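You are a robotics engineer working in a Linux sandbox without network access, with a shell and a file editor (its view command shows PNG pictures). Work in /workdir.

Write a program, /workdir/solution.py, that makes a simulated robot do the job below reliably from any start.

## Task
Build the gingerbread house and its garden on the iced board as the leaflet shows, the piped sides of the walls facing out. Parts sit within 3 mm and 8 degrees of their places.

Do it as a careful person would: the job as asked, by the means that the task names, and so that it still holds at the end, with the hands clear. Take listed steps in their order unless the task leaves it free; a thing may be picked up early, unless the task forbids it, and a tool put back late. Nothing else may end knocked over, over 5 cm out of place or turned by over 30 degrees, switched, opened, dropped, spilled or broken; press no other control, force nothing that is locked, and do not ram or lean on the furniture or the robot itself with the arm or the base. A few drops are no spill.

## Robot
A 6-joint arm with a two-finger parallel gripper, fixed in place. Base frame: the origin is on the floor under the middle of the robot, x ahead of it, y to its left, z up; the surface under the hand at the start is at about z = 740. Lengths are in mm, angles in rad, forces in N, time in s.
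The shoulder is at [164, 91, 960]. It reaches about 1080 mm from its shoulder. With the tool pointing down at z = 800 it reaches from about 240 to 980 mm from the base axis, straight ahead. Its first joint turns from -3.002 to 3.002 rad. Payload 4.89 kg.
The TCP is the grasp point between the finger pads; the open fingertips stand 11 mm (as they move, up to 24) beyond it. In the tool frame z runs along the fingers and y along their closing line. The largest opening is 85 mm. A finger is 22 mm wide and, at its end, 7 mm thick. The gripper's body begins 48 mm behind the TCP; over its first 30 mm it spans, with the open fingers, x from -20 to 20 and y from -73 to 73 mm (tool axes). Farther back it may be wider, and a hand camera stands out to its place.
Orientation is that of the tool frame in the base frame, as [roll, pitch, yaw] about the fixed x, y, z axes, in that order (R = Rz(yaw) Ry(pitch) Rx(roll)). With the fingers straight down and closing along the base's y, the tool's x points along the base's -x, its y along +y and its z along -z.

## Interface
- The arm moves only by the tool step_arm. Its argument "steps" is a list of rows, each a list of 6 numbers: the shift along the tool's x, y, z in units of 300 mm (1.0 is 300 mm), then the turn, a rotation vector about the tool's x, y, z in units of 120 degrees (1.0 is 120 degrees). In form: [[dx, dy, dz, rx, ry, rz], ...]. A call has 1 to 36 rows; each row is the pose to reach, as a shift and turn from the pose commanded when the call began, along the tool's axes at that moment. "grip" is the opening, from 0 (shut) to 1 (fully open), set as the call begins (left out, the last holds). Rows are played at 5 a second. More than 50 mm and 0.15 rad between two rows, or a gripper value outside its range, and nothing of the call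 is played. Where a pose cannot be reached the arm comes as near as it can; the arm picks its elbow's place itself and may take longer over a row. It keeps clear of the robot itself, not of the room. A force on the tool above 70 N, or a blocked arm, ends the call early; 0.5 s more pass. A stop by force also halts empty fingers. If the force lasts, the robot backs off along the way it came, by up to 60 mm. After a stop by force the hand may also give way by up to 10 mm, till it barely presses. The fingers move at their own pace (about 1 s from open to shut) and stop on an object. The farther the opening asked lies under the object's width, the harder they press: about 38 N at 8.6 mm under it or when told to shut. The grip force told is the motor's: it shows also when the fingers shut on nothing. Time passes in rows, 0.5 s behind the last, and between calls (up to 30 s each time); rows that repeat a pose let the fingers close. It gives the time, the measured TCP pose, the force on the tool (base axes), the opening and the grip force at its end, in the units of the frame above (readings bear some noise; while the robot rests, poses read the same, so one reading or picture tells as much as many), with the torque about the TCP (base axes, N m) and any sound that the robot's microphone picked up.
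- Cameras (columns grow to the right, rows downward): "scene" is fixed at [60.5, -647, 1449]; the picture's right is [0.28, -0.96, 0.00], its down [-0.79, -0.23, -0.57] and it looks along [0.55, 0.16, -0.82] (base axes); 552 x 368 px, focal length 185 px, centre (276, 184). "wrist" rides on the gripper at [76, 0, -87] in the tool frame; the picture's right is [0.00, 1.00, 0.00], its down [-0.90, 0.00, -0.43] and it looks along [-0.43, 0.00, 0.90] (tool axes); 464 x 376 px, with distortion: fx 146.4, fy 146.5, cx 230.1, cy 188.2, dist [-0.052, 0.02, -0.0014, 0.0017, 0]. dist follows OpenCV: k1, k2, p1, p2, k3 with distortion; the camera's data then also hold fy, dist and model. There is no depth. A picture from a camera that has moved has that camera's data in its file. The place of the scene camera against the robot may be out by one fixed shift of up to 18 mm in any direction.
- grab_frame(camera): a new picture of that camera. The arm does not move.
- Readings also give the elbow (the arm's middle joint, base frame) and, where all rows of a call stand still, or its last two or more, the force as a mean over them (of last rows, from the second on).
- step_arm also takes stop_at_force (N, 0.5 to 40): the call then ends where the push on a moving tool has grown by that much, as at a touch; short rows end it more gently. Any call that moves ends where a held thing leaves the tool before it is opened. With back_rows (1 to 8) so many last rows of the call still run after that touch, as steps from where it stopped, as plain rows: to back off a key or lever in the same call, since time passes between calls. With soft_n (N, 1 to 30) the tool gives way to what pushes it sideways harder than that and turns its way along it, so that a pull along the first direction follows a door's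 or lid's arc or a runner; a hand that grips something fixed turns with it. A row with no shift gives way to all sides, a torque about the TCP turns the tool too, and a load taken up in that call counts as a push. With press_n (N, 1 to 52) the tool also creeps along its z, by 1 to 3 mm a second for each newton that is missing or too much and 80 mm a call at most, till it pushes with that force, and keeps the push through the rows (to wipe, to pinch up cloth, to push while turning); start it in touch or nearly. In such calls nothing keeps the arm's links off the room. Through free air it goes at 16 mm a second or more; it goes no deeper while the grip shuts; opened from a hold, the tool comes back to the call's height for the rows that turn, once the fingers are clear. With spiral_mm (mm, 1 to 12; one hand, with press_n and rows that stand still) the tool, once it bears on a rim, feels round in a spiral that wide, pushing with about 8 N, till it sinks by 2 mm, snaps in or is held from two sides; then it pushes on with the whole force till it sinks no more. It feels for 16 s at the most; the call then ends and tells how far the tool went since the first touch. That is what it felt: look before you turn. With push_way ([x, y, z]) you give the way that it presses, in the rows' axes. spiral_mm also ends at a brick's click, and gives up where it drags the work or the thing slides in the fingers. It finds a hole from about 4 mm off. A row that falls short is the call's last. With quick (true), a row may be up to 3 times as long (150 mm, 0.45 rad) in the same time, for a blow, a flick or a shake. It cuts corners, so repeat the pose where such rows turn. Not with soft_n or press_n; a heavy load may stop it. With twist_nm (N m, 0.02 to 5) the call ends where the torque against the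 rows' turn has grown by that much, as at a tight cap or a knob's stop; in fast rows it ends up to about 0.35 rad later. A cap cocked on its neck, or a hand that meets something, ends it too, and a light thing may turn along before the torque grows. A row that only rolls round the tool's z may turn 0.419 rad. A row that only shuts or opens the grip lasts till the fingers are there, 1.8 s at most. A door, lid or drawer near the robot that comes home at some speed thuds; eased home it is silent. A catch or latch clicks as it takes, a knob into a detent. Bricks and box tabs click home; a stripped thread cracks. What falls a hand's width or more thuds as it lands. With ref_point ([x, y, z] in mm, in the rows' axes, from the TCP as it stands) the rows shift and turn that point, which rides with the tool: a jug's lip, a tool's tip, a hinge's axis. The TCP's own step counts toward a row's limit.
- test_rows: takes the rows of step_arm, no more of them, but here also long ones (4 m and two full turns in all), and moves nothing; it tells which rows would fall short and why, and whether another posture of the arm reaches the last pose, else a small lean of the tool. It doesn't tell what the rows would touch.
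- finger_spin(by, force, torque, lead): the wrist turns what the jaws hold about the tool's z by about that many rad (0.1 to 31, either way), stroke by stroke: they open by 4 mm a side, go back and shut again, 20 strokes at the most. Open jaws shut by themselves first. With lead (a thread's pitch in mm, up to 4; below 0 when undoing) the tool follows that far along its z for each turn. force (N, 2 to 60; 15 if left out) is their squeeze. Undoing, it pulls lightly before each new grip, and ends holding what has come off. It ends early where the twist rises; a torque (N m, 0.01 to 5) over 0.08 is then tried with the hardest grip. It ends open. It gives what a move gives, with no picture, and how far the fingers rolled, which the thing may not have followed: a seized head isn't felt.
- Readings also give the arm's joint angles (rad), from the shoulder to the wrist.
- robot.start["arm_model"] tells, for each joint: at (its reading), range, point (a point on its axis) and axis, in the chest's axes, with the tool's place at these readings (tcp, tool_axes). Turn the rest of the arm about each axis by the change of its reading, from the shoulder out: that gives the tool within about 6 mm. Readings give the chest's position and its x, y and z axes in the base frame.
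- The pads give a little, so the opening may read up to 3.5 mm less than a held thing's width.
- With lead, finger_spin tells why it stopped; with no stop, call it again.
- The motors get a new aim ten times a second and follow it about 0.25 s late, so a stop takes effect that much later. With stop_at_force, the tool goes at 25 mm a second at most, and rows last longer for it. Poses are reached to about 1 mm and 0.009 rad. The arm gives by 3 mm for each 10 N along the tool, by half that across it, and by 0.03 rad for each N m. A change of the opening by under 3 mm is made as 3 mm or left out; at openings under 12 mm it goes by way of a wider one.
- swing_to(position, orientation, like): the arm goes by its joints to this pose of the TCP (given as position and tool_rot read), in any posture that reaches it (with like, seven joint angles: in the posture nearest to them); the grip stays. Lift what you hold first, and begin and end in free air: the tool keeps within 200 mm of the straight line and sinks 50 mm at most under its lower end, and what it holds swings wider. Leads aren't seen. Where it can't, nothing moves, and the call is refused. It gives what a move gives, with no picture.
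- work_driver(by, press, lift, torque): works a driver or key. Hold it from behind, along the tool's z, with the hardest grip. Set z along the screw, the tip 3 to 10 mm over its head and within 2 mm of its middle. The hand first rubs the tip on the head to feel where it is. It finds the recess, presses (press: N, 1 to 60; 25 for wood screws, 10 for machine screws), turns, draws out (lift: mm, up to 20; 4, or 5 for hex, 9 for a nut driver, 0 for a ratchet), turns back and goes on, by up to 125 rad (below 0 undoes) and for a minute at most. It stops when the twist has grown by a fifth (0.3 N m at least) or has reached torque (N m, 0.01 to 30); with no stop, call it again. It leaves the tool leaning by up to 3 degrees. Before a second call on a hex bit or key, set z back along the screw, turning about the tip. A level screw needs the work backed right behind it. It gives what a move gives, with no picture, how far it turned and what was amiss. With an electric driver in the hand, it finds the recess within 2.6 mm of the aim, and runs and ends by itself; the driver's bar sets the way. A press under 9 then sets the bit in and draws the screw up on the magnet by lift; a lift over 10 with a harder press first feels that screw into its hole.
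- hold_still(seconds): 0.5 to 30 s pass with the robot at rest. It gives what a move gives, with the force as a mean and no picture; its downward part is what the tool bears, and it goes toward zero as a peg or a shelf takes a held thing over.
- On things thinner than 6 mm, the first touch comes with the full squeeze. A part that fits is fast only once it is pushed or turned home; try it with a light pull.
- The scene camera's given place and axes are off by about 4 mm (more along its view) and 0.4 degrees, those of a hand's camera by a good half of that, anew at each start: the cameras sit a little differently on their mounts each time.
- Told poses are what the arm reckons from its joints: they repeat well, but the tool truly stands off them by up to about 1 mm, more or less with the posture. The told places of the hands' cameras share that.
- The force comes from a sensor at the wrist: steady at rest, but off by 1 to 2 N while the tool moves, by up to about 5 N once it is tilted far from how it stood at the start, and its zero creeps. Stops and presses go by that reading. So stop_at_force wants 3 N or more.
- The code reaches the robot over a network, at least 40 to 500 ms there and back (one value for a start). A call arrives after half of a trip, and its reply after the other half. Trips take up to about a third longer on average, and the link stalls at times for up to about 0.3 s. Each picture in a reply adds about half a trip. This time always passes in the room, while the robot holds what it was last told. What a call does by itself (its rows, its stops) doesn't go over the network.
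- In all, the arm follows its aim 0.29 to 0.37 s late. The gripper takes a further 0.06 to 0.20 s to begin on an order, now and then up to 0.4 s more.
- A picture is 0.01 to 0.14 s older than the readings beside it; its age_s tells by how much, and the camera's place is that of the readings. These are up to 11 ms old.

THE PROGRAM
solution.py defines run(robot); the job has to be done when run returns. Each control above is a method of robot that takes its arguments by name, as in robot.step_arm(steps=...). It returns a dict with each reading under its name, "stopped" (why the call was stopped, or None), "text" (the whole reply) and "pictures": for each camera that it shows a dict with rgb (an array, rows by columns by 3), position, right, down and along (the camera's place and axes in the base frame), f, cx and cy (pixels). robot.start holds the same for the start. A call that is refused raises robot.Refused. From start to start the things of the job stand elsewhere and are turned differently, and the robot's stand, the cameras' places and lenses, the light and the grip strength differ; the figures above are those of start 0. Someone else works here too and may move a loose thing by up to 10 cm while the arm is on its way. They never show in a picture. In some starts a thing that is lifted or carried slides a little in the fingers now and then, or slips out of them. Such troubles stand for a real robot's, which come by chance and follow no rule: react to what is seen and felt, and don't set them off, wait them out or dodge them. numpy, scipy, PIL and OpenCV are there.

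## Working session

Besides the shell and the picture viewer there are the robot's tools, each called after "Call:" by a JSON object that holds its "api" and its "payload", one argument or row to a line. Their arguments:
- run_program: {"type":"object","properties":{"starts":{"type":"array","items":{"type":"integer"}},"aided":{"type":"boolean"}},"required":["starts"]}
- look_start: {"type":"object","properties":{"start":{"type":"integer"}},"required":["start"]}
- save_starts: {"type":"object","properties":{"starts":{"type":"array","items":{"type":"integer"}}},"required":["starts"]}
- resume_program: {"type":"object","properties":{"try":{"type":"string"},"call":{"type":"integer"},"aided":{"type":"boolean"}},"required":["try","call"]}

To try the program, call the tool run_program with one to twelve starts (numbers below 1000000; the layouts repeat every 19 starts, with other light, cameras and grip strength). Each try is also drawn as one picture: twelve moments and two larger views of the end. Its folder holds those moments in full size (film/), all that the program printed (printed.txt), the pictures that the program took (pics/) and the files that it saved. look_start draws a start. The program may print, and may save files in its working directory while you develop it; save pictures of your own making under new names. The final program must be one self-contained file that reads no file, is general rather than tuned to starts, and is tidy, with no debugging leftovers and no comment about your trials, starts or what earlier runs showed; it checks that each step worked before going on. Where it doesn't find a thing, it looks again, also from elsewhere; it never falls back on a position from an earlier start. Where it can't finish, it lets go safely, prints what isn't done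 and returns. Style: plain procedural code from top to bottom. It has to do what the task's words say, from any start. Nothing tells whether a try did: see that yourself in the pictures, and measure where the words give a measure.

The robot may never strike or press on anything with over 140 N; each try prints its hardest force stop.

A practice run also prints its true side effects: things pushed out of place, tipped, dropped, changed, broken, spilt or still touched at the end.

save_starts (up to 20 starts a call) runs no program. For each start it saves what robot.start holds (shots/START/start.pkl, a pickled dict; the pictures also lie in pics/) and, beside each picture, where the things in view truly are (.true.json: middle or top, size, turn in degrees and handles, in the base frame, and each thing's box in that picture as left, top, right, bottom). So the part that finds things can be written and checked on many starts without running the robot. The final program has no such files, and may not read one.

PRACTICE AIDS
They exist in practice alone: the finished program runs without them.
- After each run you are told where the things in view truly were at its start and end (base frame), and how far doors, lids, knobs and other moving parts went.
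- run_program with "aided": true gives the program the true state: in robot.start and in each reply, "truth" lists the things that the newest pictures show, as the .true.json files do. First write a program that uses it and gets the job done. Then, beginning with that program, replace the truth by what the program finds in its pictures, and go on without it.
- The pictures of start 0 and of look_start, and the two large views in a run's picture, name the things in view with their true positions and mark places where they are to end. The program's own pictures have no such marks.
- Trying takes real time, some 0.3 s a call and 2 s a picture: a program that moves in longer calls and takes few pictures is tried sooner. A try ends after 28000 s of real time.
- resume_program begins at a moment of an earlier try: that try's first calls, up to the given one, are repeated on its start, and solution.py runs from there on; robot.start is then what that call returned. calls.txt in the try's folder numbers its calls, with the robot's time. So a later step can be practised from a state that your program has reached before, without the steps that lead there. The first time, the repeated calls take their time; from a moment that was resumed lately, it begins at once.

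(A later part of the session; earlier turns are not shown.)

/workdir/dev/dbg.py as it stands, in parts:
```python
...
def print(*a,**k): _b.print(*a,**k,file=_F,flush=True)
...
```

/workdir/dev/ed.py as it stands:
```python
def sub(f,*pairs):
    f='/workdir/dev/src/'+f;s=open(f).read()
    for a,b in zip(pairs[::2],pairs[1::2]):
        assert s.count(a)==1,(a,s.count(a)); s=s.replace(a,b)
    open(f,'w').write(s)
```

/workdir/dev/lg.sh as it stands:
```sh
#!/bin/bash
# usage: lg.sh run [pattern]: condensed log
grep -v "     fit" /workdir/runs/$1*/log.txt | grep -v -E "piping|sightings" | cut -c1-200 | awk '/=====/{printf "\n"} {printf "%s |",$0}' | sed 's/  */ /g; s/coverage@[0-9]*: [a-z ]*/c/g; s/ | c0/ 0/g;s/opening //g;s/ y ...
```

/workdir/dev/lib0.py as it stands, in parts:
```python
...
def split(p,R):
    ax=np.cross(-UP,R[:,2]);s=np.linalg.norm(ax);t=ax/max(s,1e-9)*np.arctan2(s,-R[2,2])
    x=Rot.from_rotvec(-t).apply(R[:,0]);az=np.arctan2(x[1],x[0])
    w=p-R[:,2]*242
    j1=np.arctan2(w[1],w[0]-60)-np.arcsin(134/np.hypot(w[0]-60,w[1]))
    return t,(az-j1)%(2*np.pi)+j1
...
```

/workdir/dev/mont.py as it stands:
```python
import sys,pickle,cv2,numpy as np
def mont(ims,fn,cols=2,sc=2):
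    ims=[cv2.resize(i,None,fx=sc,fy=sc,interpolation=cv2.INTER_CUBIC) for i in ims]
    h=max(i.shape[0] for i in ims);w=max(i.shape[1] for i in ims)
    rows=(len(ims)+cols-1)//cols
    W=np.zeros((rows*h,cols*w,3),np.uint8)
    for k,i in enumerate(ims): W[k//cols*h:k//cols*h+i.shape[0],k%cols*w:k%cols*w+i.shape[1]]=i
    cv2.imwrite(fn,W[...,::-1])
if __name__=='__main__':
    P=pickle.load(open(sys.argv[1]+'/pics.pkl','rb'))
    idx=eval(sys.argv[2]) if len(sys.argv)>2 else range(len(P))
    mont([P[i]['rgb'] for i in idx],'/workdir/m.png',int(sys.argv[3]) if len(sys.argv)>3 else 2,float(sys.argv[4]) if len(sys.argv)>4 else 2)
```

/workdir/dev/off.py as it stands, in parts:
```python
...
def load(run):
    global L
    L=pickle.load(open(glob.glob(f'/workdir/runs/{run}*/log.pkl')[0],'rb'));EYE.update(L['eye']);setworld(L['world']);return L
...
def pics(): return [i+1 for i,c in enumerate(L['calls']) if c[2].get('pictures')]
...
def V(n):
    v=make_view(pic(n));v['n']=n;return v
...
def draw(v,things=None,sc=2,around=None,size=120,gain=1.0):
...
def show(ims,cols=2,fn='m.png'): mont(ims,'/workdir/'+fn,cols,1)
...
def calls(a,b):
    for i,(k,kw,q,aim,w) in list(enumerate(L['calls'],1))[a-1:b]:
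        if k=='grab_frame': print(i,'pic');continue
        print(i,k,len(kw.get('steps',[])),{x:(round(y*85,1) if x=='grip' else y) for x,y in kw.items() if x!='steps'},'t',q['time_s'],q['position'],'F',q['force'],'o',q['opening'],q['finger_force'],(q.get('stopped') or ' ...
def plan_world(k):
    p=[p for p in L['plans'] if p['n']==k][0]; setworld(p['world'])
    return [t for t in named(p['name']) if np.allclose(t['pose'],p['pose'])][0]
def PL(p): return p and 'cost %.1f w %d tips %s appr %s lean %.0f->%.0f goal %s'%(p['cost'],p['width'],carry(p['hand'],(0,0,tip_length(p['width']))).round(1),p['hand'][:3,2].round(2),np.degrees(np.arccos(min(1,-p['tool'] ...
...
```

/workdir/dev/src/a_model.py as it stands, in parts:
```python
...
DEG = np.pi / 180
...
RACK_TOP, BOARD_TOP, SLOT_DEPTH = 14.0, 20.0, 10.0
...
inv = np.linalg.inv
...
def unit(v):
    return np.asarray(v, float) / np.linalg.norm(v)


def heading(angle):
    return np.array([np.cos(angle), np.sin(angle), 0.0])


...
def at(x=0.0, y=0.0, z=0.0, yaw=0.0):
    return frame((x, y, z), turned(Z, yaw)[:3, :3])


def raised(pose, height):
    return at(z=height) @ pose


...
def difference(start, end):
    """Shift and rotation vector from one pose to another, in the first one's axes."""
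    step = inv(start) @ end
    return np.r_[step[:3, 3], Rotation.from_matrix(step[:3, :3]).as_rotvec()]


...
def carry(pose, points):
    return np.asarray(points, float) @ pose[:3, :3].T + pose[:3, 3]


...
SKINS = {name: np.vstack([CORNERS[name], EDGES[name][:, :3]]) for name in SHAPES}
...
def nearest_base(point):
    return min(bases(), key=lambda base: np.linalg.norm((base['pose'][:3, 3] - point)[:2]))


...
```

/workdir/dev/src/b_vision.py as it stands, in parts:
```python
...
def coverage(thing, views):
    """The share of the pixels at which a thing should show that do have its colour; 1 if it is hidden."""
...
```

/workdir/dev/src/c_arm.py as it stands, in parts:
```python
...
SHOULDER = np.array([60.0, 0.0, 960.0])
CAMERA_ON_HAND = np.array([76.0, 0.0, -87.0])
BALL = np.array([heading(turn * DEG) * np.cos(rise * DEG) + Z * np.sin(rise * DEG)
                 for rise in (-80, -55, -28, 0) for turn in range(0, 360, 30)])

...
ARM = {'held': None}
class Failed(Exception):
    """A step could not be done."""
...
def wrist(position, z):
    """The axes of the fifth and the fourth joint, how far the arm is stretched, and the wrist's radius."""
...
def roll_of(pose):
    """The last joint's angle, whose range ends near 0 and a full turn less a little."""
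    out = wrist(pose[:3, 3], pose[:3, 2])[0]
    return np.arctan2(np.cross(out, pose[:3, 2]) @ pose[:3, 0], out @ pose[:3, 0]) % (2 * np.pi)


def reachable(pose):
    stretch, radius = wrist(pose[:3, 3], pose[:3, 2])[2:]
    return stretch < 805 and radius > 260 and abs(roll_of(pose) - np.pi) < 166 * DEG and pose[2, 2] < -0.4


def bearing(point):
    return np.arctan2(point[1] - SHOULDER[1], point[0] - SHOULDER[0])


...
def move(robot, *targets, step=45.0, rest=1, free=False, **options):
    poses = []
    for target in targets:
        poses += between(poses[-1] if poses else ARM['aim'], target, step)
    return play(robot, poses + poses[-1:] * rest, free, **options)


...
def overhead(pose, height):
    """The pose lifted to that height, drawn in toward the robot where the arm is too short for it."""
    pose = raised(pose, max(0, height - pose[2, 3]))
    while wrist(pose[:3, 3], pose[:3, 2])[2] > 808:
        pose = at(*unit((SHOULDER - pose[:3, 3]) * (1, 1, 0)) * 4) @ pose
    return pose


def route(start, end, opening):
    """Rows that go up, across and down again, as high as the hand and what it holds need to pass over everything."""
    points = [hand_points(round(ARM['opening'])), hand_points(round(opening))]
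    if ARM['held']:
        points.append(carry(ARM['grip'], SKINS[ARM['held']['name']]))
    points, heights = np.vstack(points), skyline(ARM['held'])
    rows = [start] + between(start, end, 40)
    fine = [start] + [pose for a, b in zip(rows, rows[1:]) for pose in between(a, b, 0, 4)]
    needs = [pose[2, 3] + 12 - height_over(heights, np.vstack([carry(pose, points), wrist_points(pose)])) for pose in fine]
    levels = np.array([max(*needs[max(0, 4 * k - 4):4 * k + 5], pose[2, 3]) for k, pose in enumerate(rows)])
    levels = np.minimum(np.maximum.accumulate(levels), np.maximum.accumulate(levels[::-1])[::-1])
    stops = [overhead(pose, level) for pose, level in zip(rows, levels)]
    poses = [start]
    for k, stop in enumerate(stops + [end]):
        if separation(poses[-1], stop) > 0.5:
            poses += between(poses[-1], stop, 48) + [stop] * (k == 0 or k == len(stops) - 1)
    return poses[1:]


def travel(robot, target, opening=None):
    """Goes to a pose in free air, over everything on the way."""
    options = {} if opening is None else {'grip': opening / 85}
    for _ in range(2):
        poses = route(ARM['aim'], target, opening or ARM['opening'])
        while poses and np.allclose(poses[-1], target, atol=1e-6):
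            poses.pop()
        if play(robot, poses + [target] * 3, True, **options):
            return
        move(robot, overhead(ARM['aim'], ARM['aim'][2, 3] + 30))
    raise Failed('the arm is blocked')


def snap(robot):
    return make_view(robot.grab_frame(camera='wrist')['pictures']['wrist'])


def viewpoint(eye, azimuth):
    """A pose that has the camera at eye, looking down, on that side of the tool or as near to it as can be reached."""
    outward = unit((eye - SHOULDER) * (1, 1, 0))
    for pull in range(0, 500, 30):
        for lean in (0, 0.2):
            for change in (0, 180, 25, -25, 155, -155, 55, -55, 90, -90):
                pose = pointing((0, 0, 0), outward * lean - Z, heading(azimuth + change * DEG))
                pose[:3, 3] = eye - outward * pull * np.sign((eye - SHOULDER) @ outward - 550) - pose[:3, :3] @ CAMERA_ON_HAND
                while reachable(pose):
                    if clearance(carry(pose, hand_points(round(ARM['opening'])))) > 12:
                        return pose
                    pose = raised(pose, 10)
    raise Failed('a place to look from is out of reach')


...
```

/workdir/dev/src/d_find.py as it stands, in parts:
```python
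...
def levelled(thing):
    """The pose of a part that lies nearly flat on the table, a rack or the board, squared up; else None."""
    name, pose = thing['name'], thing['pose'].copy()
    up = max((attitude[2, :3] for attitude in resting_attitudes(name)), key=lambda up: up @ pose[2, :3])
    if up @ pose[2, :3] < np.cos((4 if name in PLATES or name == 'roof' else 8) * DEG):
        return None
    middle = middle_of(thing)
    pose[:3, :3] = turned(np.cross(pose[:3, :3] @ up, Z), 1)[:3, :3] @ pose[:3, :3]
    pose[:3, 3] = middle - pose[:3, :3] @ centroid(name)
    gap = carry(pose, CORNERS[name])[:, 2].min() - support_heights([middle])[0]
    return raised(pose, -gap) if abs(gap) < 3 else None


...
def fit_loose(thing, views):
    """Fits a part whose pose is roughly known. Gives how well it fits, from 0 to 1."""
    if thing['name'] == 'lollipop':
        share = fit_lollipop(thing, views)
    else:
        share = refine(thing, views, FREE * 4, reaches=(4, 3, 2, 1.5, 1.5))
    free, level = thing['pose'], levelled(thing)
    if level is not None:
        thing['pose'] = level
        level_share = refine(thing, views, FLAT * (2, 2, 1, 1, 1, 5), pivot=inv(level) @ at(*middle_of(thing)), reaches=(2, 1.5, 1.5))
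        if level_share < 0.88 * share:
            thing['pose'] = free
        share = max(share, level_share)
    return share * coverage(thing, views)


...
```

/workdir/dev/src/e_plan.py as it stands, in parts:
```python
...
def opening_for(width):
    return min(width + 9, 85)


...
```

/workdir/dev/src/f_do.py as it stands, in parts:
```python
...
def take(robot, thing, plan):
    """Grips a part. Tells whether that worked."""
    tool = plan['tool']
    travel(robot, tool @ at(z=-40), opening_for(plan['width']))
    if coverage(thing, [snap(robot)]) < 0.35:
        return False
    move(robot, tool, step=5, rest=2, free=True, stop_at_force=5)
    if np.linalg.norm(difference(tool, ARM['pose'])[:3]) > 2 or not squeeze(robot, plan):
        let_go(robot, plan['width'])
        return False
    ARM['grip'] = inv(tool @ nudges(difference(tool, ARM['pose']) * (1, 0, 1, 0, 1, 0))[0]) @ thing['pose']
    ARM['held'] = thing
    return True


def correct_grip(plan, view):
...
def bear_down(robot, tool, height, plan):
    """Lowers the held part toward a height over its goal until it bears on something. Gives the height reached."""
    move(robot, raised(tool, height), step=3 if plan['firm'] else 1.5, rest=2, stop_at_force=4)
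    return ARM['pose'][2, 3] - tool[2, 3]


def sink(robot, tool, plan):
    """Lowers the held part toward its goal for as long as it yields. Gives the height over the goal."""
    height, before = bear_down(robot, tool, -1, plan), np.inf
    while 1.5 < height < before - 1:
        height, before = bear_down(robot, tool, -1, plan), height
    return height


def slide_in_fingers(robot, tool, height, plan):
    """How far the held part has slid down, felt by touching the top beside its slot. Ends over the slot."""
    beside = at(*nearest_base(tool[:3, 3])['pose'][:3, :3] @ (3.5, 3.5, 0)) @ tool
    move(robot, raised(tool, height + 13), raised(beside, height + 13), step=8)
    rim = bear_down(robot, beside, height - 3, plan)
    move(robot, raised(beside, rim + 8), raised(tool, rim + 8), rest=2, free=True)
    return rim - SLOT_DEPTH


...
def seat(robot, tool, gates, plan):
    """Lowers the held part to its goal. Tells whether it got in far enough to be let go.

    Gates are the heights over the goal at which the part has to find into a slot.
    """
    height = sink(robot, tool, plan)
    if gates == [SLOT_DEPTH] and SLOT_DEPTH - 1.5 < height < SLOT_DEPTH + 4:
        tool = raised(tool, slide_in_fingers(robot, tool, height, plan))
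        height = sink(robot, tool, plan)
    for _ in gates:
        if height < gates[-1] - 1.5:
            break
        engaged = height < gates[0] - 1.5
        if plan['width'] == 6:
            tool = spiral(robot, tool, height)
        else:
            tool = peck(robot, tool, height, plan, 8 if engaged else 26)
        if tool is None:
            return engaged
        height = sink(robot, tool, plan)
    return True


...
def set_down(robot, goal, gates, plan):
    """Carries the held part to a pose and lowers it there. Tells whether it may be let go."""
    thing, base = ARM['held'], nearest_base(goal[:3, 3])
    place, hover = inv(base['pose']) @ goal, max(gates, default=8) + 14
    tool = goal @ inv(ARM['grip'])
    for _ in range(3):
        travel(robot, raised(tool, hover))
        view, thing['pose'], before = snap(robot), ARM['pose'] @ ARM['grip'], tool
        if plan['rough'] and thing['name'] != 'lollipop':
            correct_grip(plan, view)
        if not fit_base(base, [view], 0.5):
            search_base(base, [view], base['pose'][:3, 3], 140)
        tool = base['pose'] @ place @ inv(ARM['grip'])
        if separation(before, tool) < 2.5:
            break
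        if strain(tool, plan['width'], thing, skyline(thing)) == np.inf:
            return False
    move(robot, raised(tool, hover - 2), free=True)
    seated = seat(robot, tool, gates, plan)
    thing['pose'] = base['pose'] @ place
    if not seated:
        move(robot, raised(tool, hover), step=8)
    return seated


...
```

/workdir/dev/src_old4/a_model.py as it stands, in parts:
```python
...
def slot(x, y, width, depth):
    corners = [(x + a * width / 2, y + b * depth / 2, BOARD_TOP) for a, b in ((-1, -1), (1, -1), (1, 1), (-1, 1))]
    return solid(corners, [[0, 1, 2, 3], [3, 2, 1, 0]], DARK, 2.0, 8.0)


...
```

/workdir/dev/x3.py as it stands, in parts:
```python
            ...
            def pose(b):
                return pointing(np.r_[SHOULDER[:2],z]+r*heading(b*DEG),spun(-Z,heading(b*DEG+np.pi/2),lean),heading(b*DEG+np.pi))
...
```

View /workdir/m.png

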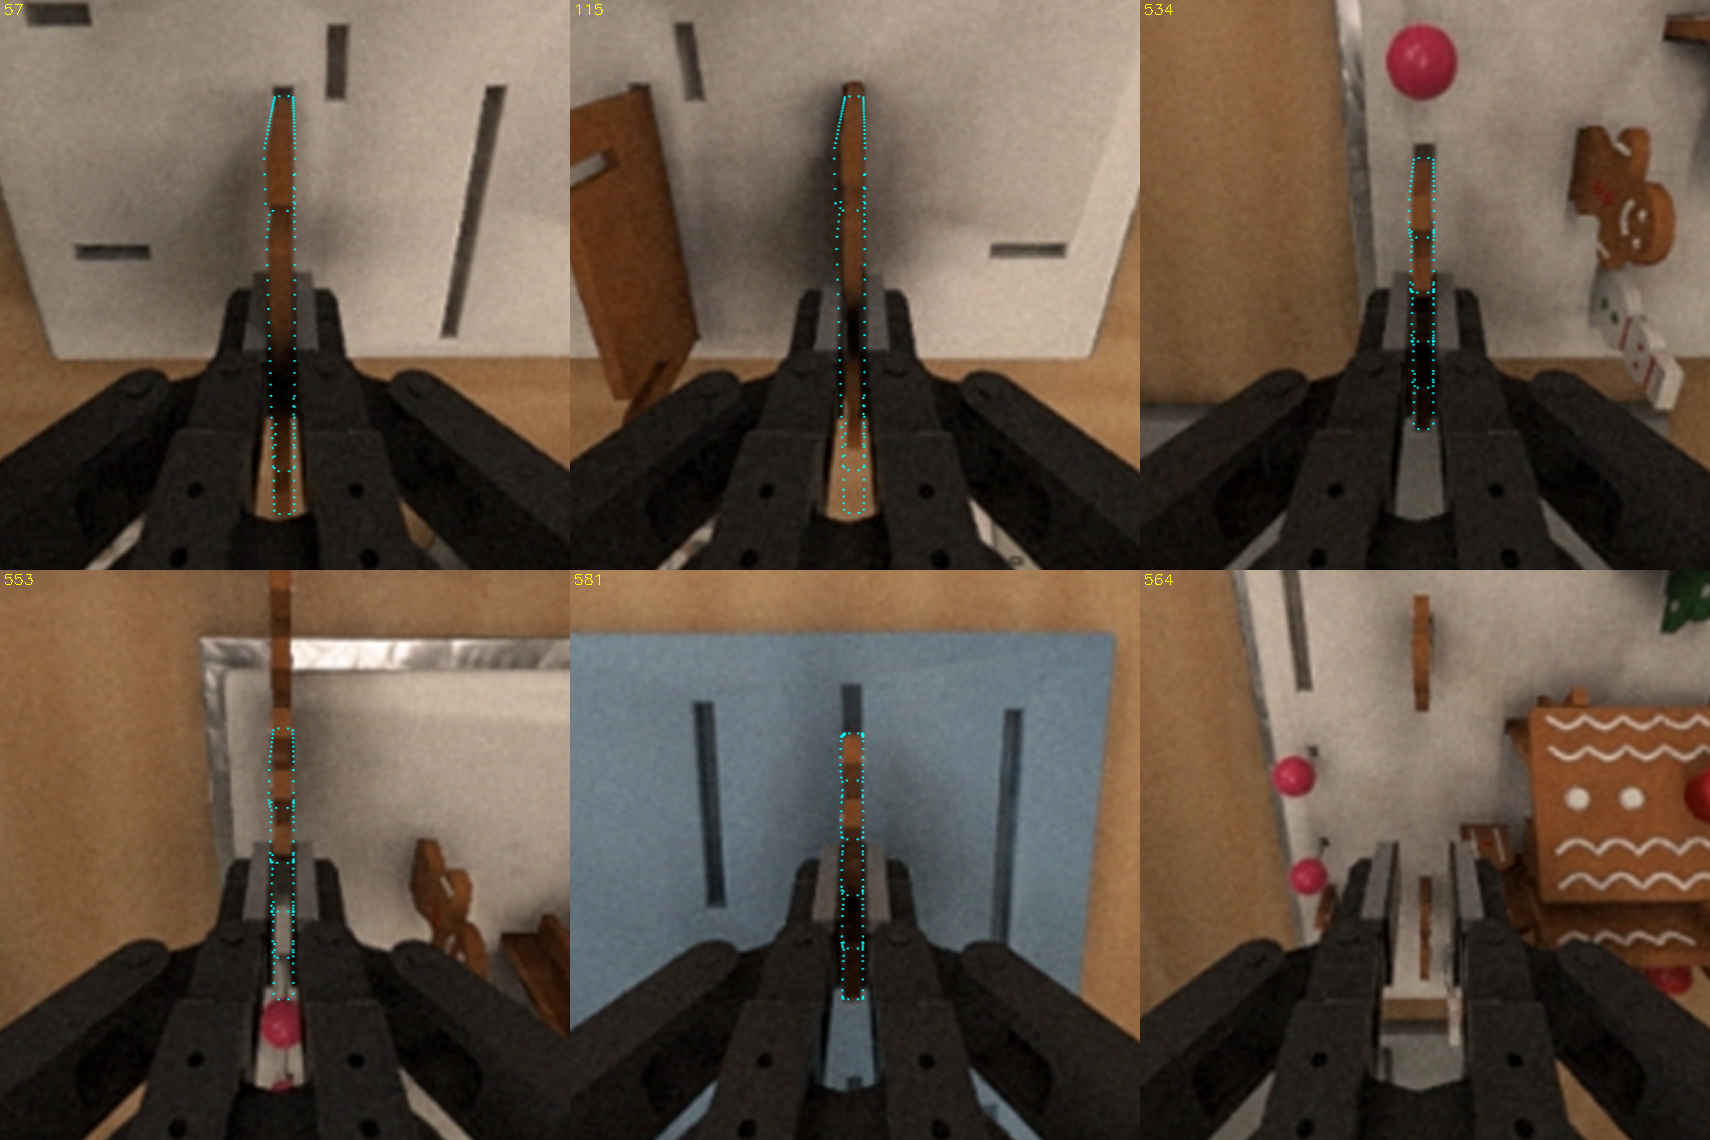

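```bash
cd /workdir && dev/lg.sh 022_start239 "lollipop [0-9]" 2400 | tail -2 | sed 's/tool ([^)]*) -> ([^)]*)//g'; python -c "
exec(open('dev/off.py').read())
ims=[]
for r in ('022_start239','022_start238','022_start233'):
    load(r)
    for p in L['plans']:
        if p['plan'] and p['plan']['width']==50:
            n=p['n'];print(r,n,PL(p['plan']));k=[i for i in pics() if i>n][:2]
            t=plan_world(n); ims+=[draw(V(n),[t],4,t['pose'][:3,3],100),draw(V(k[0]),[t],4,t['pose'][:3,3],100)]
            if r!='022_start233': calls(k[0]+1,k[0]+9)
show(ims,4)
" | cut -c1-150
```

```text
===== lollipop 372 0.74 0.74 | examine@376: lollipop (300.6,-318.0,748.9 -68.0/80.2) None | plan@376 cost 12.4 w 18  goal (419.5,-359.6,791.0 -11.7/0.0) [10] 0.72 | take@380: 17.6 force 28.6 | sink@386: -0.8 xy [-0. 0.1] 0.72 0.69 | take@396: 17.3 force 28.6 | straighten@399: str 0.69 0.64 | take@407: 17.3 force 29.1 | straighten@410: str 0.70 | build@414: done [0.2 0.5] cpu 5 |
===== lollipop 414 0.76 0.76 | examine@418: lollipop (512.1,-97.9,748.9 -50.9/80.2) None | choose_plan@418: det-loll cpu 10 | plan@418 cost 16.5 w 50  goal (592.3,-117.0,763.0 -44.0/80.2) [] 0.78 | ! 424 stopped in row 3: the held thing left the tool; the commanded pose is [] | take@432: miss-loll 0.76 0.76 | examine@436: lollipop (511.5,-91.7,749.0 -58.1/80.2) None | choose_plan@436: det-loll cpu 5 | plan@436 cost 12.5 w 18  goal (588.1,-110.0,763.0 -74.0/80.2) [] 0.70 | take@440: 17.6 force 29.4 | sink@445: -0.2 xy [0.5 0.3] 0.81 0.81 | examine@451: lollipop (588.1,-110.9,762.9 -74.8/80.2) None | plan@451 cost 13.0 w 18  goal (455.1,-321.7,791.0 -71.7/0.0) [10] 0.74 | take@455: 17.6 force 28.7 | sink@460: -0.5 xy [-0.1 0.1] 0.74 0.68 | take@470: 16.7 force 28.9 | straighten@473: str 0.71 | build@477: done [0.2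 0.6] cpu 24 |
022_start239 418 cost 16.5 w 50 tips [  0.5  -4.9 -16.8] appr [ 0.   -0.99 -0.17] lean 0->0 goal (592.3,-117.0,763.0 yaw -44.0 tilt 80.2)
421 step_arm 11 {'stop_at_force': 5} t 887.5 [524.1, -88.7, 762.1] F [-0.2, 1.2, 0.2] o 59.7 0.1 
422 step_arm 3 {'grip': 48.0} t 890.3 [525.1, -88.9, 762.1] F [-0.3, 1.3, -0.1] o 58.1 0.5 
423 step_arm 3 {'grip': 53.0} t 892.0 [525.2, -88.8, 762.2] F [-0.3, 1.2, -0.3] o 53.7 0.1 
424 step_arm 3 {'grip': 47.0} t 894.4 [525.2, -89.2, 764.5] F [-1.1, 0.5, 1.5] o 46.7 0.2 stopped in row 3: the held thing left the tool; th
425 step_arm 3 {'grip': 47.0} t 895.9 [525.7, -87.6, 764.0] F [0.3, 0.9, 5.9] o 47.2 1.3 
426 step_arm 3 {'grip': 53.0} t 898.6 [525.6, -87.3, 764.5] F [-0.2, 0.6, -0.4] o 52.9 0.0 
427 step_arm 3 {'grip': 46.0} t 900.5 [525.5, -87.5, 764.7] F [-0.3, 0.9, 0.5] o 45.9 0.4 
428 step_arm 3 {'grip': 53.0} t 902.2 [525.5, -87.5, 764.2] F [-0.3, 0.6, -0.2] o 52.9 0.2 
429 step_arm 3 {'grip': 45.0} t 904.0 [525.5, -87.5, 764.7] F [-0.4, 0.6, 1.6] o 45.1 1.1 
022_start238 495 cost 14.3 w 50 tips [  0.2  -4.8 -16.8] appr [ 0.   -0.98 -0.18] lean 0->0 goal (612.7,-138.7,762.9 yaw -104.3 tilt 80.2)
498 step_arm 10 {'stop_at_force': 5} t 1022.1 [527.5, -161.0, 764.3] F [0.3, -0.1, 1.5] o 59.2 0.0 
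499 step_arm 3 {'grip': 48.0} t 1023.8 [527.5, -161.0, 764.3] F [0.5, -0.2, 1.4] o 49.2 2.7 
500 step_arm 3 {'grip': 53.0} t 1025.6 [527.5, -161.0, 764.3] F [0.4, -0.1, 1.5] o 53.5 0.1 
501 step_arm 3 {'grip': 47.0} t 1027.2 [527.5, -161.0, 764.5] F [0.5, 0.2, 1.8] o 46.8 0.5 
502 step_arm 3 {'grip': 53.0} t 1028.8 [527.5, -161.0, 764.5] F [0.5, -0.2, 1.5] o 52.8 0.0 
503 step_arm 3 {'grip': 46.0} t 1030.4 [527.5, -160.9, 764.8] F [0.5, 0.3, 2.4] o 46.0 0.0 
504 step_arm 3 {'grip': 53.0} t 1032.0 [527.5, -160.9, 764.8] F [0.3, -0.1, 1.5] o 52.8 0.1 
505 step_arm 3 {'grip': 45.0} t 1033.6 [527.6, -161.0, 765.1] F [0.4, 0.0, 3.2] o 44.8 0.9 
506 step_arm 3 {'grip': 53.0} t 1035.4 [527.4, -161.0, 764.1] F [0.2, 0.4, 1.2] o 52.8 0.1 
022_start238 512 cost 12.6 w 50 tips [  0.2  -5.7 -16.5] appr [ 0.   -0.99 -0.12] lean 0->3 goal (612.7,-138.7,767.9 yaw -104.3 tilt 80.2)
515 step_arm 10 {'stop_at_force': 5} t 1060.4 [526.1, -164.2, 764.8] F [0.1, 0.0, 1.3] o 58.8 0.1 
516 step_arm 3 {'grip': 48.0} t 1062.2 [526.1, -164.2, 764.9] F [0.0, -0.2, 1.4] o 49.2 3.4 
517 step_arm 3 {} t 1063.6 [526.0, -164.2, 780.5] F [0.3, 0.4, 0.5] o 49.2 3.3 
518 step_arm 17 {} t 1067.9 [628.0, -142.0, 802.5] F [0.1, 0.5, 0.6] o 49.2 3.5 
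519 pic
520 step_arm 2 {} t 1069.3 [628.4, -143.3, 800.6] F [0.7, 0.3, 0.9] o 49.2 3.3 
521 step_arm 16 {'stop_at_force': 4} t 1073.4 [628.2, -143.8, 779.6] F [0.3, 0.4, 1.2] o 49.2 3.8 
522 step_arm 3 {'grip': 59.0} t 1075.0 [628.2, -143.9, 779.7] F [0.3, 0.3, 1.2] o 59.5 0.1 
523 step_arm 3 {} t 1076.4 [630.0, -143.5, 819.3] F [0.1, 0.0, 0.8] o 59.5 0.1 
022_start233 490 cost 22.2 w 50 tips [  6.5  -5.1 -15.7] appr [ 0.   -0.99 -0.17] lean 0->0 goal (595.9,-267.9,762.9 yaw -15.2 tilt 80.2)
```

View /workdir/m.png

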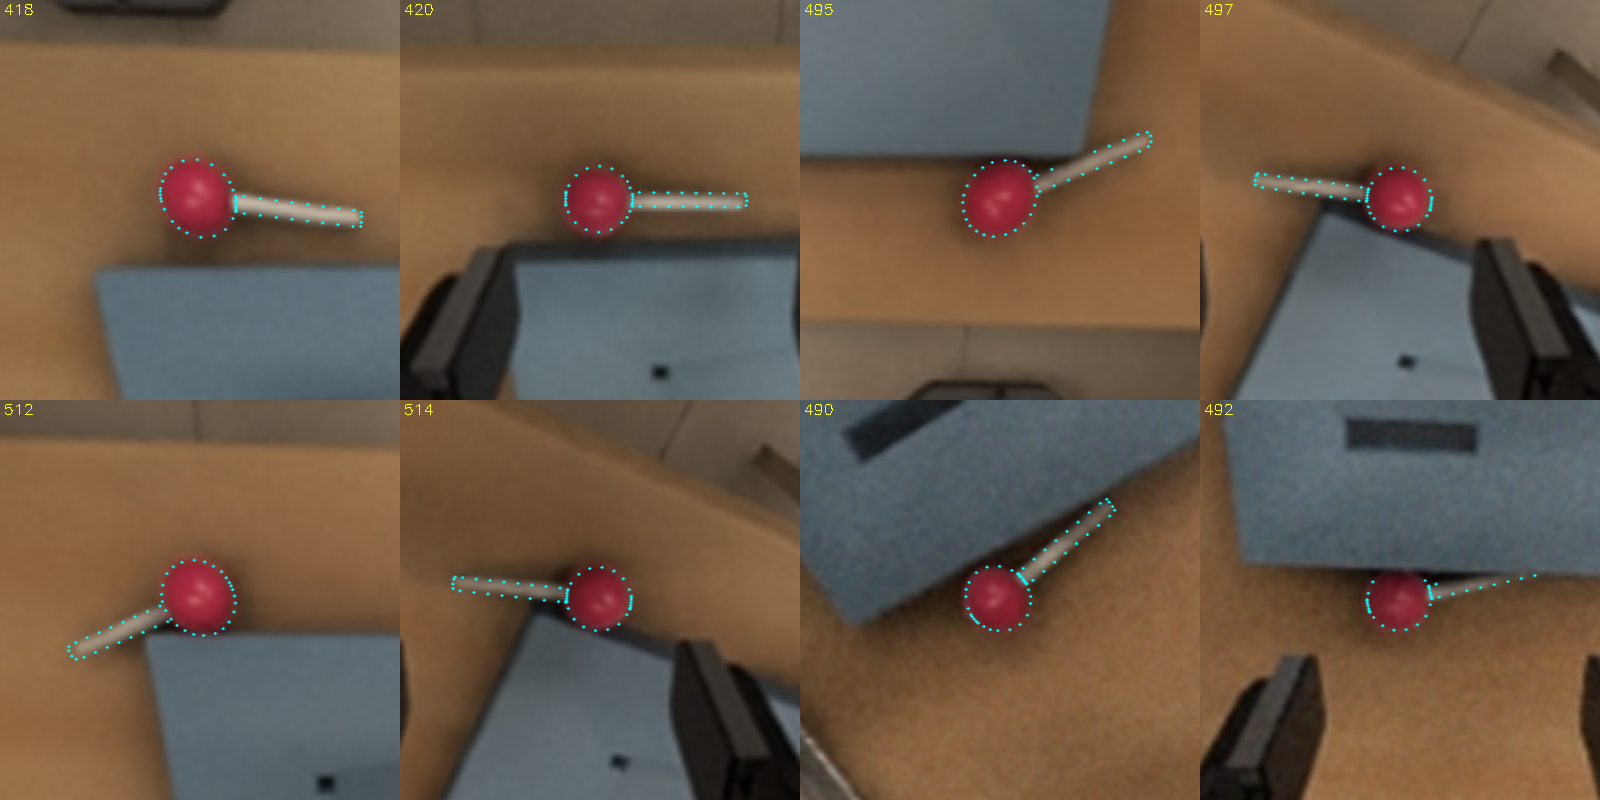

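```bash
cd /workdir && grep -E "fit (roof|lollipop|chimney)" runs/022_start238/log.txt | head -24 | cut -c1-140; python - <<'E'
exec(open('dev/off.py').read())
for f in sorted(glob.glob('runs/02[12]*/log.pkl')):
    L=pickle.load(open(f,'rb'));m=difference(np.eye(4),L['eye']['mount']);print(f[5:17],m[:3],np.degrees(m[3:]), [round(x['pose'][2,3],1) for x in L['fits'] if x['name']=='lollipop'][:9])
E
```

```text
     fit roof [25, 27] share 0.68 d [ 0.3 -0.9  0.4  0.4 -0.5 -0.6] (144.6,-575.1,754.7 yaw 62.5 tilt 0.4)
     fit roof [25, 27] share 0.67 d [-0.1 -0.   0.   0.   0.   0. ] (144.6,-575.2,754.0 yaw 62.5 tilt 0.0)
     fit roof [25, 27] share 0.68 d [ 0.7 -0.3  0.4  0.2  0.7  0.1] (144.6,-575.1,754.7 yaw 62.5 tilt 0.4)
     fit roof [25, 27] share 0.67 d [-0.1 -0.   0.   0.   0.   0. ] (144.6,-575.2,754.0 yaw 62.5 tilt 0.0)
     fit roof [29, 31] share 0.73 d [-1.2  0.5 -0.2  2.1 -2.4 -0.9] (644.6,-48.9,755.1 yaw 65.1 tilt 0.5)
     fit roof [29, 31] share 0.72 d [-0.1  0.1  0.   0.  -0.  -0.1] (644.5,-48.9,754.0 yaw 65.0 tilt 0.0)
     fit roof [29, 31] share 0.73 d [ 0.2  0.1  0.5  0.1  0.1 -0. ] (644.6,-48.9,755.1 yaw -114.9 tilt 0.5)
     fit roof [29, 31] share 0.73 d [ 0.1 -0.1  0.  -0.   0.  -0. ] (644.5,-48.9,754.0 yaw -115.0 tilt 0.0)
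     fit lollipop [33, 35] share 0.83 d [-0.9  5.3  0.5  0.  -0.   0. ] (533.9,-146.6,751.4 yaw 122.9 tilt 86.8)
     fit lollipop [33, 35] share 0.87 d [-0.2  0.3  0.1  2.5  0.1 -0. ] (533.9,-146.5,751.8 yaw 155.7 tilt 82.5)
     fit lollipop [33, 35] share 0.69 d [-0.1  0.1 -0.4  0.   0.2  0. ] (533.9,-146.9,748.9 yaw 155.9 tilt 80.2)
     fit lollipop [33, 35] share 0.80 d [ 0.1  0.6  0.1  0.  -0.  -0. ] (534.0,-146.6,751.6 yaw -140.2 tilt 93.4)
     fit lollipop [33, 35] share 0.87 d [ 0.1  0.2 -0.   2.4  0.5 -0. ] (533.9,-146.5,751.9 yaw 155.7 tilt 82.3)
     fit lollipop [33, 35] share 0.66 d [-0.1  0.1 -0.3  0.   0.2  0. ] (533.9,-146.9,748.9 yaw 155.8 tilt 80.2)
     fit lollipop [37, 39] share 0.79 d [ 4.2 -2.6 -0.3 -0.   0.  -0. ] (428.3,-360.5,750.5 yaw -31.2 tilt 72.8)
     fit lollipop [37, 39] share 0.86 d [-0.2  0.2 -0.1  0.1  0.1  0. ] (428.2,-360.6,751.0 yaw -80.9 tilt 81.8)
     fit lollipop [37, 39] share 0.63 d [ 0.1  0.  -0.2  0.   1.2  0.2] (428.4,-360.6,748.9 yaw -79.6 tilt 80.2)
     fit lollipop [37, 39] share 0.81 d [-0.1  0.5  0.4 -0.   0.   0. ] (428.3,-360.7,750.1 yaw -8.6 tilt 144.9)
     fit lollipop [37, 39] share 0.85 d [-0.   0.7 -0.1 -0.7 -0.4  0. ] (428.2,-360.6,750.7 yaw -80.9 tilt 82.6)
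     fit lollipop [37, 39] share 0.62 d [ 0.1  0.  -0.2  0.   1.2  0.2] (428.4,-360.7,748.9 yaw -79.6 tilt 80.2)
     fit chimney [41, 43] share 0.18 d [  3.    5.7   2.9   2.7  -3.3 -12.5] (923.9,-595.9,798.5 yaw 57.4 tilt 33.9)
     fit chimney [41, 43] share 0.20 d [  1.7  -3.6   2.2  -4.4   0.3 -10.2] (927.6,-595.9,796.8 yaw 158.6 tilt 32.6)
     fit chimney [41, 43] share 0.26 d [ 3.4 -1.8 -1.1  0.5  1.6 19.3] (913.6,-591.6,794.1 yaw -39.9 tilt 94.9)
     fit chimney [41, 43] share 0.28 d [-1.5 -2.8 -0.7 -1.1  0.7 18.1] (913.1,-591.8,794.7 yaw -47.8 tilt 92.3)
021_start209 [ 0.56  0.21 -1.04] [0.05 0.   0.07] [np.float64(750.6), np.float64(750.4), np.float64(748.9), np.float64(750.3), np.float64(750.3), np.float64(748.9), np.float64(786.0), np.float64(785.7), np.float64(749.9)]
021_start218 [-0.8   1.05 -2.78] [-0.07  0.09 -0.17] [np.float64(786.5), np.float64(786.6), np.float64(749.3), np.float64(749.5), np.float64(749.3), np.float64(749.6), np.float64(749.9), np.float64(749.7), np.float64(749.5)]
022_start231 [-0.32  2.14 -0.37] [-0.41 -0.21  0.08] []
022_start233 [ 2.12 -0.32 -6.65] [-0.24 -0.1   0.04] [np.float64(749.8), np.float64(750.2), np.float64(748.9), np.float64(749.9), np.float64(750.2), np.float64(748.9), np.float64(750.8), np.float64(750.7), np.float64(748.9)]
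022_start234 [ 0.53 -0.1  -1.49] [-0.23 -0.    0.3 ] []
022_start235 [-0.9  -1.13 -4.4 ] [ 0.04  0.04 -0.03] [np.float64(749.3), np.float64(749.9), np.float64(748.9), np.float64(749.6), np.float64(749.9), np.float64(748.9), np.float64(786.1), np.float64(786.0)]
022_start238 [-0.27 -0.31 -3.12] [-0.1  -0.02  0.13] [np.float64(751.4), np.float64(751.8), np.float64(748.9), np.float64(751.6), np.float64(751.9), np.float64(748.9), np.float64(750.5), np.float64(751.0), np.float64(748.9)]
022_start239 [0.46 1.32 1.26] [-0.29  0.06  0.25] [np.float64(749.9), np.float64(749.7), np.float64(749.0), np.float64(750.4), np.float64(749.9), np.float64(749.0), np.float64(750.7), np.float64(749.8), np.float64(748.9)]
022_start241 [ 0.65 -1.06  0.37] [-0.2  -0.03 -0.1 ] []
022_start244 [-0.17  0.69  1.12] [-0.06  0.22  0.06] [np.float64(785.6), np.float64(785.7), np.float64(748.7), np.float64(748.8), np.float64(748.9), np.float64(749.0), np.float64(748.8), np.float64(748.9), np.float64(785.7)]
```

```bash
cd /workdir && cat dev/x3.py; cat runs/023_start231/log.txt | head -30 | cut -c1-220; python -c "
exec(open('dev/off.py').read())
for r in ('022_start231','022_start234','022_start241','022_start235'):
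    load(r)
    for i,c in enumerate(L['calls']):
        t=c[2].get('text','')
        if 'body' in t: print(r,i+1,c[2]['position'],np.round(c[2]['tool_rot'],2),c[2]['joint angles'] if 'joint angles' in c[2] else '',t.split('\n')[-1][:260])
"
```

```text
def run(robot):
    import re
    take_reading(robot.start); reset_aim()
    def j1(p):
        s=wrist(p[:3,3],p[:3,2])[1]; return np.arctan2(s[1],s[0])-np.pi/2
    first=True
    for lean in (0,-40,40):
      for z in (790,900,1050):
        out=[]
        for r in (350,450,550,650,750,850):
            def pose(b):
                return pointing(np.r_[SHOULDER[:2],z]+r*heading(b*DEG),spun(-Z,heading(b*DEG+np.pi/2),lean),heading(b*DEG+np.pi))
            bs=np.arange(-70,-138,-2.)
            if not reachable(pose(-70)): out.append('r%d --'%r); continue
            ps=[pose(-50)]+[pose(b) for b in bs]
            rows=[(difference(ARM['aim'],p)/([300]*3+[120*DEG]*3)).tolist() for p in ps]
            t=robot.test_rows(steps=rows)
            if first: print(t['text'][:900], {k:v for k,v in t.items() if k!='text'}.keys()); first=False
            m=re.search(r'rows? (\d+)',t['text'])
            out.append('r%d b%.0f j%.2f %s'%(r,bs[int(m[1])-2],j1(ps[int(m[1])-1]),'body' if 'body' in t['text'][:200] else t['text'][:60]) if m else 'r%d ok'%r)
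        print(lean,z,' | '.join(out))
would fall short: row 9, 10, 11, 12, 13, 14, 15, 16, 17, 18, 19, 20, 21, 22, 23, 24, 25, 26, 27, 28, 29, 30, 31, 32, 33, 34, 35 (row 9: the arm would meet the robot's body; short by 3.0 mm and 0.017 rad; no clear posture
0 790 r350 b-84 j-1.86 body | r450 b-96 j-1.98 body | r550 b-96 j-1.92 body | r650 b-104 j-2.02 body | r750 b-114 j-2.17 body | r850 ok
0 900 r350 b-86 j-1.89 body | r450 b-98 j-2.01 body | r550 b-98 j-1.96 body | r650 b-100 j-1.95 body | r750 b-106 j-2.03 body | r850 ok
0 1050 r350 b-86 j-1.89 body | r450 b-96 j-1.98 body | r550 b-102 j-2.03 body | r650 b-98 j-1.92 body | r750 b-104 j-1.99 body | r850 --
-40 790 r350 -- | r450 b-80 j-1.87 body | r550 b-94 j-1.99 body | r650 b-102 j-2.05 body | r750 b-112 j-2.18 body | r850 ok
-40 900 r350 -- | r450 b-84 j-1.94 body | r550 b-92 j-1.95 body | r650 b-94 j-1.92 body | r750 b-102 j-2.01 body | r850 b-110 j-2.11 body
-40 1050 r350 -- | r450 b-84 j-1.94 body | r550 b-88 j-1.88 body | r650 b-100 j-2.02 body | r750 b-96 j-1.90 body | r850 b-104 j-2.01 body
40 790 r350 b-94 j-1.91 body | r450 b-102 j-2.00 body | r550 b-110 j-2.11 body | r650 ok | r750 -- | r850 --
40 900 r350 b-100 j-2.01 body | r450 b-98 j-1.93 body | r550 b-104 j-2.01 body | r650 ok | r750 -- | r850 --
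40 1050 r350 b-100 j-2.01 body | r450 b-98 j-1.93 body | r550 b-102 j-1.97 body | r650 ok | r750 -- | r850 --
EVENTS 
022_start231 27 [17.6, -506.0, 827.8] [-3.14  0.   -0.84] [-1.922, 0.314, 0.0, 2.105, 2.417, 1.571, 2.063] chest axes: [[1.0, -0.0001, 0.0], [0.0001, 1.0, 0.0], [0.0, 0.0, 1.0]]
022_start231 29 [9.2, -513.1, 842.9] [-3.14  0.   -0.84] [-1.932, 0.298, 0.0, 2.072, 2.37, 1.573, 2.053] chest axes: [[1.0, 0.0, 0.0], [0.0, 1.0, 0.0], [0.0, 0.0, 1.0]]
022_start234 27 [7.0, -490.1, 828.0] [-3.14 -0.   -0.75] [-1.955, 0.284, 0.0, 2.149, 2.431, 1.567, 1.939] chest axes: [[1.0, -0.0001, 0.0], [0.0001, 1.0, 0.0], [0.0, 0.0, 1.0]]
022_start234 29 [-2.1, -501.1, 844.6] [-3.14 -0.   -0.75] [-1.963, 0.274, 0.0, 2.101, 2.374, 1.569, 1.93] chest axes: [[1.0, 0.0, 0.0], [0.0, 1.0, 0.0], [0.0, 0.0, 1.0]]
022_start241 27 [21.4, -529.4, 828.0] [-3.14  0.   -0.78] [-1.899, 0.356, 0.0, 2.039, 2.391, 1.571, 2.025] chest axes: [[1.0, -0.0001, 0.0], [0.0001, 1.0, 0.0], [0.0, 0.0, 1.0]]
022_start241 29 [14.6, -535.1, 851.7] [-3.14  0.   -0.78] [-1.906, 0.325, 0.0, 2.002, 2.325, 1.573, 2.016] chest axes: [[1.0, 0.0, 0.0], [0.0, 1.0, 0.0], [0.0, 0.0, 1.0]]
022_start235 155 [3.1, -586.6, 825.4] [-3.1   0.02 -2.74] [-1.915, 0.461, 0.0, 1.887, 2.36, 1.529, -2.314] chest axes: [[1.0, 0.0, 0.0], [0.0, 1.0, 0.0], [0.0, 0.0, 1.0]]
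022_start235 156 [3.1, -586.6, 825.5] [-3.1   0.02 -2.74] [-1.915, 0.461, 0.0, 1.887, 2.36, 1.529, -2.316] chest axes: [[1.0, 0.0, 0.0], [0.0, 1.0, 0.0], [0.0, 0.0, 1.0]]
022_start235 157 [3.1, -586.6, 825.4] [-3.1   0.02 -2.74] [-1.915, 0.461, 0.0, 1.887, 2.36, 1.529, -2.316] chest axes: [[1.0, 0.0, 0.0], [0.0, 1.0, 0.0], [0.0, 0.0, 1.0]]
022_start235 158 [3.1, -586.6, 825.4] [-3.1   0.02 -2.74] [-1.915, 0.461, 0.0, 1.887, 2.36, 1.529, -2.316] chest axes: [[1.0, 0.0, 0.0], [0.0, 1.0, 0.0], [0.0, 0.0, 1.0]]
022_start235 159 [3.1, -586.6, 825.4] [-3.1   0.02 -2.74] [-1.915, 0.461, 0.0, 1.887, 2.36, 1.529, -2.316] chest axes: [[1.0, 0.0, 0.0], [0.0, 1.0, 0.0], [0.0, 0.0, 1.0]]
```

```bash
cd /workdir && python - <<'E'
exec(open('dev/ed.py').read())
sub('c_arm.py','''    stretch, radius = wrist(pose[:3, 3], pose[:3, 2])[2:]
    return stretch < 805 and radius > 260 and abs(roll_of(pose) - np.pi) < 166 * DEG and pose[2, 2] < -0.4''',
'''    """Tells whether the arm gets to a pose, within its joints' ranges and without meeting the robot's body."""
    _, side, stretch, radius = wrist(pose[:3, 3], pose[:3, 2])
    return (stretch < 805 and radius > 260 and np.arctan2(side[1], side[0]) > -16 * DEG
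            and abs(roll_of(pose) - np.pi) < 166 * DEG and pose[2, 2] < -0.4)''',
'''        points.append(carry(ARM['grip'], SKINS[ARM['held']['name']]))
''','''        points += [carry(ARM['grip'], SKINS[ARM['held']['name']]) + Z * slid for slid in (0, LONGEST_SLIDE)]
''',
'''CAMERA_ON_HAND = np.array([76.0, 0.0, -87.0])
''','''CAMERA_ON_HAND = np.array([76.0, 0.0, -87.0])
LONGEST_SLIDE = 30.0
''',
'''    """Goes to a pose in free air, over everything on the way."""''','''    """Goes to a pose in free air, over everything on the way. Tells whether it got there."""''',
'''            return
        move(robot, overhead(ARM['aim'], ARM['aim'][2, 3] + 30))
    raise Failed('the arm is blocked')''','''            return True
        move(robot, overhead(ARM['aim'], ARM['aim'][2, 3] + 30))
    return False''',
'''    outward = unit((eye - SHOULDER) * (1, 1, 0))
    for pull''','''    outward = unit((eye - SHOULDER) * (1, 1, 0))
    inward = unit((SHOULDER + 550 * heading(max(bearing(eye), -60 * DEG)) - eye) * (1, 1, 0))
    for pull''',
'''eye - outward * pull * np.sign((eye - SHOULDER) @ outward - 550) - pose''','''eye + inward * pull - pose''')
sub('d_find.py','''    return raised(pose, -gap) if abs(gap) < 3 else None''','''    return raised(pose, -gap) if -3 < gap < (4 if name == 'lollipop' else 3) else None''',
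'''        if level_share < 0.88 * share:''','''        if level_share < (0.6 if thing['name'] == 'lollipop' else 0.88) * share:''')
sub('f_do.py','''    travel(robot, tool @ at(z=-40), opening_for(plan['width']))
    if coverage(thing, [snap(robot)]) < 0.35:''','''    if not travel(robot, tool @ at(z=-40), opening_for(plan['width'])) or coverage(thing, [snap(robot)]) < 0.35:''',
'''def slide_in_fingers(robot, tool, height, plan):
    """How far the held part has slid down, felt by touching the top beside its slot. Ends over the slot."""
    beside = at(*nearest_base(tool[:3, 3])['pose'][:3, :3] @ (3.5, 3.5, 0)) @ tool
    move(robot, raised(tool, height + 13), raised(beside, height + 13), step=8)
    rim = bear_down(robot, beside, height - 3, plan)
    move(robot, raised(beside, rim + 8), raised(tool, rim + 8), rest=2, free=True)
    return rim - SLOT_DEPTH
''','''def slide_in_fingers(robot, tool, height, gate, plan):
    """How far the held part has slid down, felt by touching the rim beside its first gate. Ends over that gate."""
    beside = at(*nearest_base(tool[:3, 3])['pose'][:3, :3] @ (3.5, 3.5, 0)) @ tool
    clear = gate + min(height, LONGEST_SLIDE) + 4
    move(robot, raised(tool, clear), raised(beside, clear), step=8)
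    rim = gate + sink(robot, raised(beside, gate), plan)
    move(robot, raised(beside, rim + 8), raised(tool, rim + 8), rest=2, free=True)
    return max(rim - gate, 0)
''',
'''    if gates == [SLOT_DEPTH] and SLOT_DEPTH - 1.5 < height < SLOT_DEPTH + 4:
        tool = raised(tool, slide_in_fingers(robot, tool, height, plan))''','''    if plan['firm'] and gates and height > gates[-1] - 1.5:
        tool = raised(tool, slide_in_fingers(robot, tool, height, gates[0], plan))''',
'''    place, hover = inv(base['pose']) @ goal, max(gates, default=8) + 14
''','''    place, hover = inv(base['pose']) @ goal, max(gates, default=8) + 12
''',
'''        travel(robot, raised(tool, hover))
''','''        if not travel(robot, overhead(tool, tool[2, 3] + hover + LONGEST_SLIDE - 6)):
            return False
''',
'''    move(robot, raised(tool, hover - 2), free=True)
''','''    move(robot, raised(tool, hover), step=5, rest=2, free=True, stop_at_force=5)
''',
'''        move(robot, raised(tool, hover), step=8)
    return seated''','''        move(robot, raised(ARM['aim'], hover), step=8)
    return seated''')
E
dev/lg.sh 022_start238 "snowman [0-9]" 1500 | sed 's/tool ([^)]*) -> ([^)]*)//g'; grep -A14 "===== snowman" runs/022_start238/log.txt | cut -c1-150; cat dev/t_plan.py
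```

```text
===== snowman 359 | c1.00 | plan@363 cost 1.9 w 6  goal (571.2,-394.0,750.0 -51.4/0.0) [10] | c1.00 | take@367: 3.5 force 40.6 | sink@372: 0.1 xy [ 0.1 -0. ] | c1.00 | choose_plan@378: det-snow | plan@378 cost 3.2 w 6  goal (707.7,-276.0,744.0 45.6/0.0) [10.0] | c1.00 | take@382: 3.5 force 39.7 | sink@390: 3.3 xy [-0.7 0.4] | c1.00 | c1.00 | c1.00 | c1.00 | examine@400: snowman (710.0,-274.0,744.0 45.5/1.2) blue rack | plan@400 cost 2.0 w 6  goal (570.3,-393.6,750.0 -51.5/0.0) [10] | c1.00 | take@404: 3.5 force 40.2 | sink@409: -0.1 xy [0.5 0.1] | c1.00 | build@415: done [1.7 0.3] cpu 4 |
===== snowman 359
     fit grey rack [361, 363] share 0.81 d [ 0.2  0.4  0.  -0.  -0.  -0.1] (290.8,-617.5,740.0 yaw -129.1 tilt 0.0)
     fit snowman [361, 363] share 0.50 d [-0.   0.1  0.  -0.  -0.   0.1] (354.0,-540.0,744.0 yaw -129.0 tilt 0.0)
  coverage@363: snowman 1.00 
  plan@363 cost 1.9 w 6 tool (354.0,-540.0,796.5 yaw 51.0 tilt 180.0) -> (571.2,-394.0,802.4 yaw 128.6 tilt 180.0) goal (571.2,-394.0,750.0 yaw -51.4 
  coverage@365: snowman 1.00 
  take@367: opening 3.5 force 40.6 
     fit board [370] share 0.89 d [ 0.3  0.5  0.  -0.  -0.   0.1] (617.0,-500.3,740.0 yaw 128.7 tilt 0.0)
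  sink@372: 0.1 xy [ 0.1 -0. ] 
     fit board [376, 378] share 0.96 d [ 0.5  0.2  0.  -0.  -0.  -0.2] (616.5,-500.0,740.0 yaw 128.5 tilt 0.0)
     fit snowman [376, 378] share 0.21 d [ 0.  -0.5  3.4 -0.3  0.  -0. ] (569.9,-393.9,753.4 yaw -51.5 tilt 0.3)
  coverage@378: snowman 1.00 
  choose_plan@378: det-snow 
  plan@378 cost 3.2 w 6 tool (570.1,-393.8,805.9 yaw 128.5 tilt 179.7) -> (707.7,-276.0,796.4 yaw -134.4 tilt 180.0) goal (707.7,-276.0,744.0 yaw 45.6
  coverage@380: snowman 1.00 
exec(open('dev/off.py').read())
for r in sys.argv[1:]:
    load(r); f=[f for f in L['fits'] if f['name']=='wall'][0]; setworld(f['world']); board=named('board')[0]; print('##',r)
    for t in named('lollipop'):
        c,a=t['pose'][:3,3],t['pose'][:3,2]
        if a[2]<.95:
            t['pose']=pointing(c,a,np.cross(Z,a)); l=levelled(t)
            if l is not None: t['pose']=l
    used=[]
    for name,place,gates in LEAFLET:
        sp=[t for t in named(name) if not any(t is u for u in used)]
        if not sp: continue
        thing=min(sp,key=lambda s:np.linalg.norm(s['pose'][:3,3]-carry(board['pose'],place[:3,3]))); used.append(thing)
        goals=[(0,board['pose']@place@t) for t in symmetries(name)]
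        for k in range(3):
            t0=time.time(); p,d=choose_plan(thing,goals[0][1],0)
            if name not in PLATES or r==sys.argv[1] or not d:
                print(name,'%.1fs'%(time.time()-t0),'tilt %.0f'%np.degrees(np.arccos(thing['pose'][2,2])),'direct' if d else 'DETOUR',p and 'cost %.1f w %d tips %s appr %s lean %.0f->%.0f'%(p['cost'],p['width'],carry(p['hand'],(0,0,tip_length(p['width']))).round(1),p['hand'][:3,2].round(2),np.degrees(np.arccos(-p['tool'][2,2])),np.degrees(np.arccos(-(p['goal']@p['hand'])[2,2]))))
            if not p: break
            thing['pose']=p['goal']
            if d: break
            if name=='lollipop': c,a=thing['pose'][:3,3],thing['pose'][:3,2]; thing['pose']=pointing(c,a,np.cross(Z,a))
        thing['pose']=goals[0][1]
```

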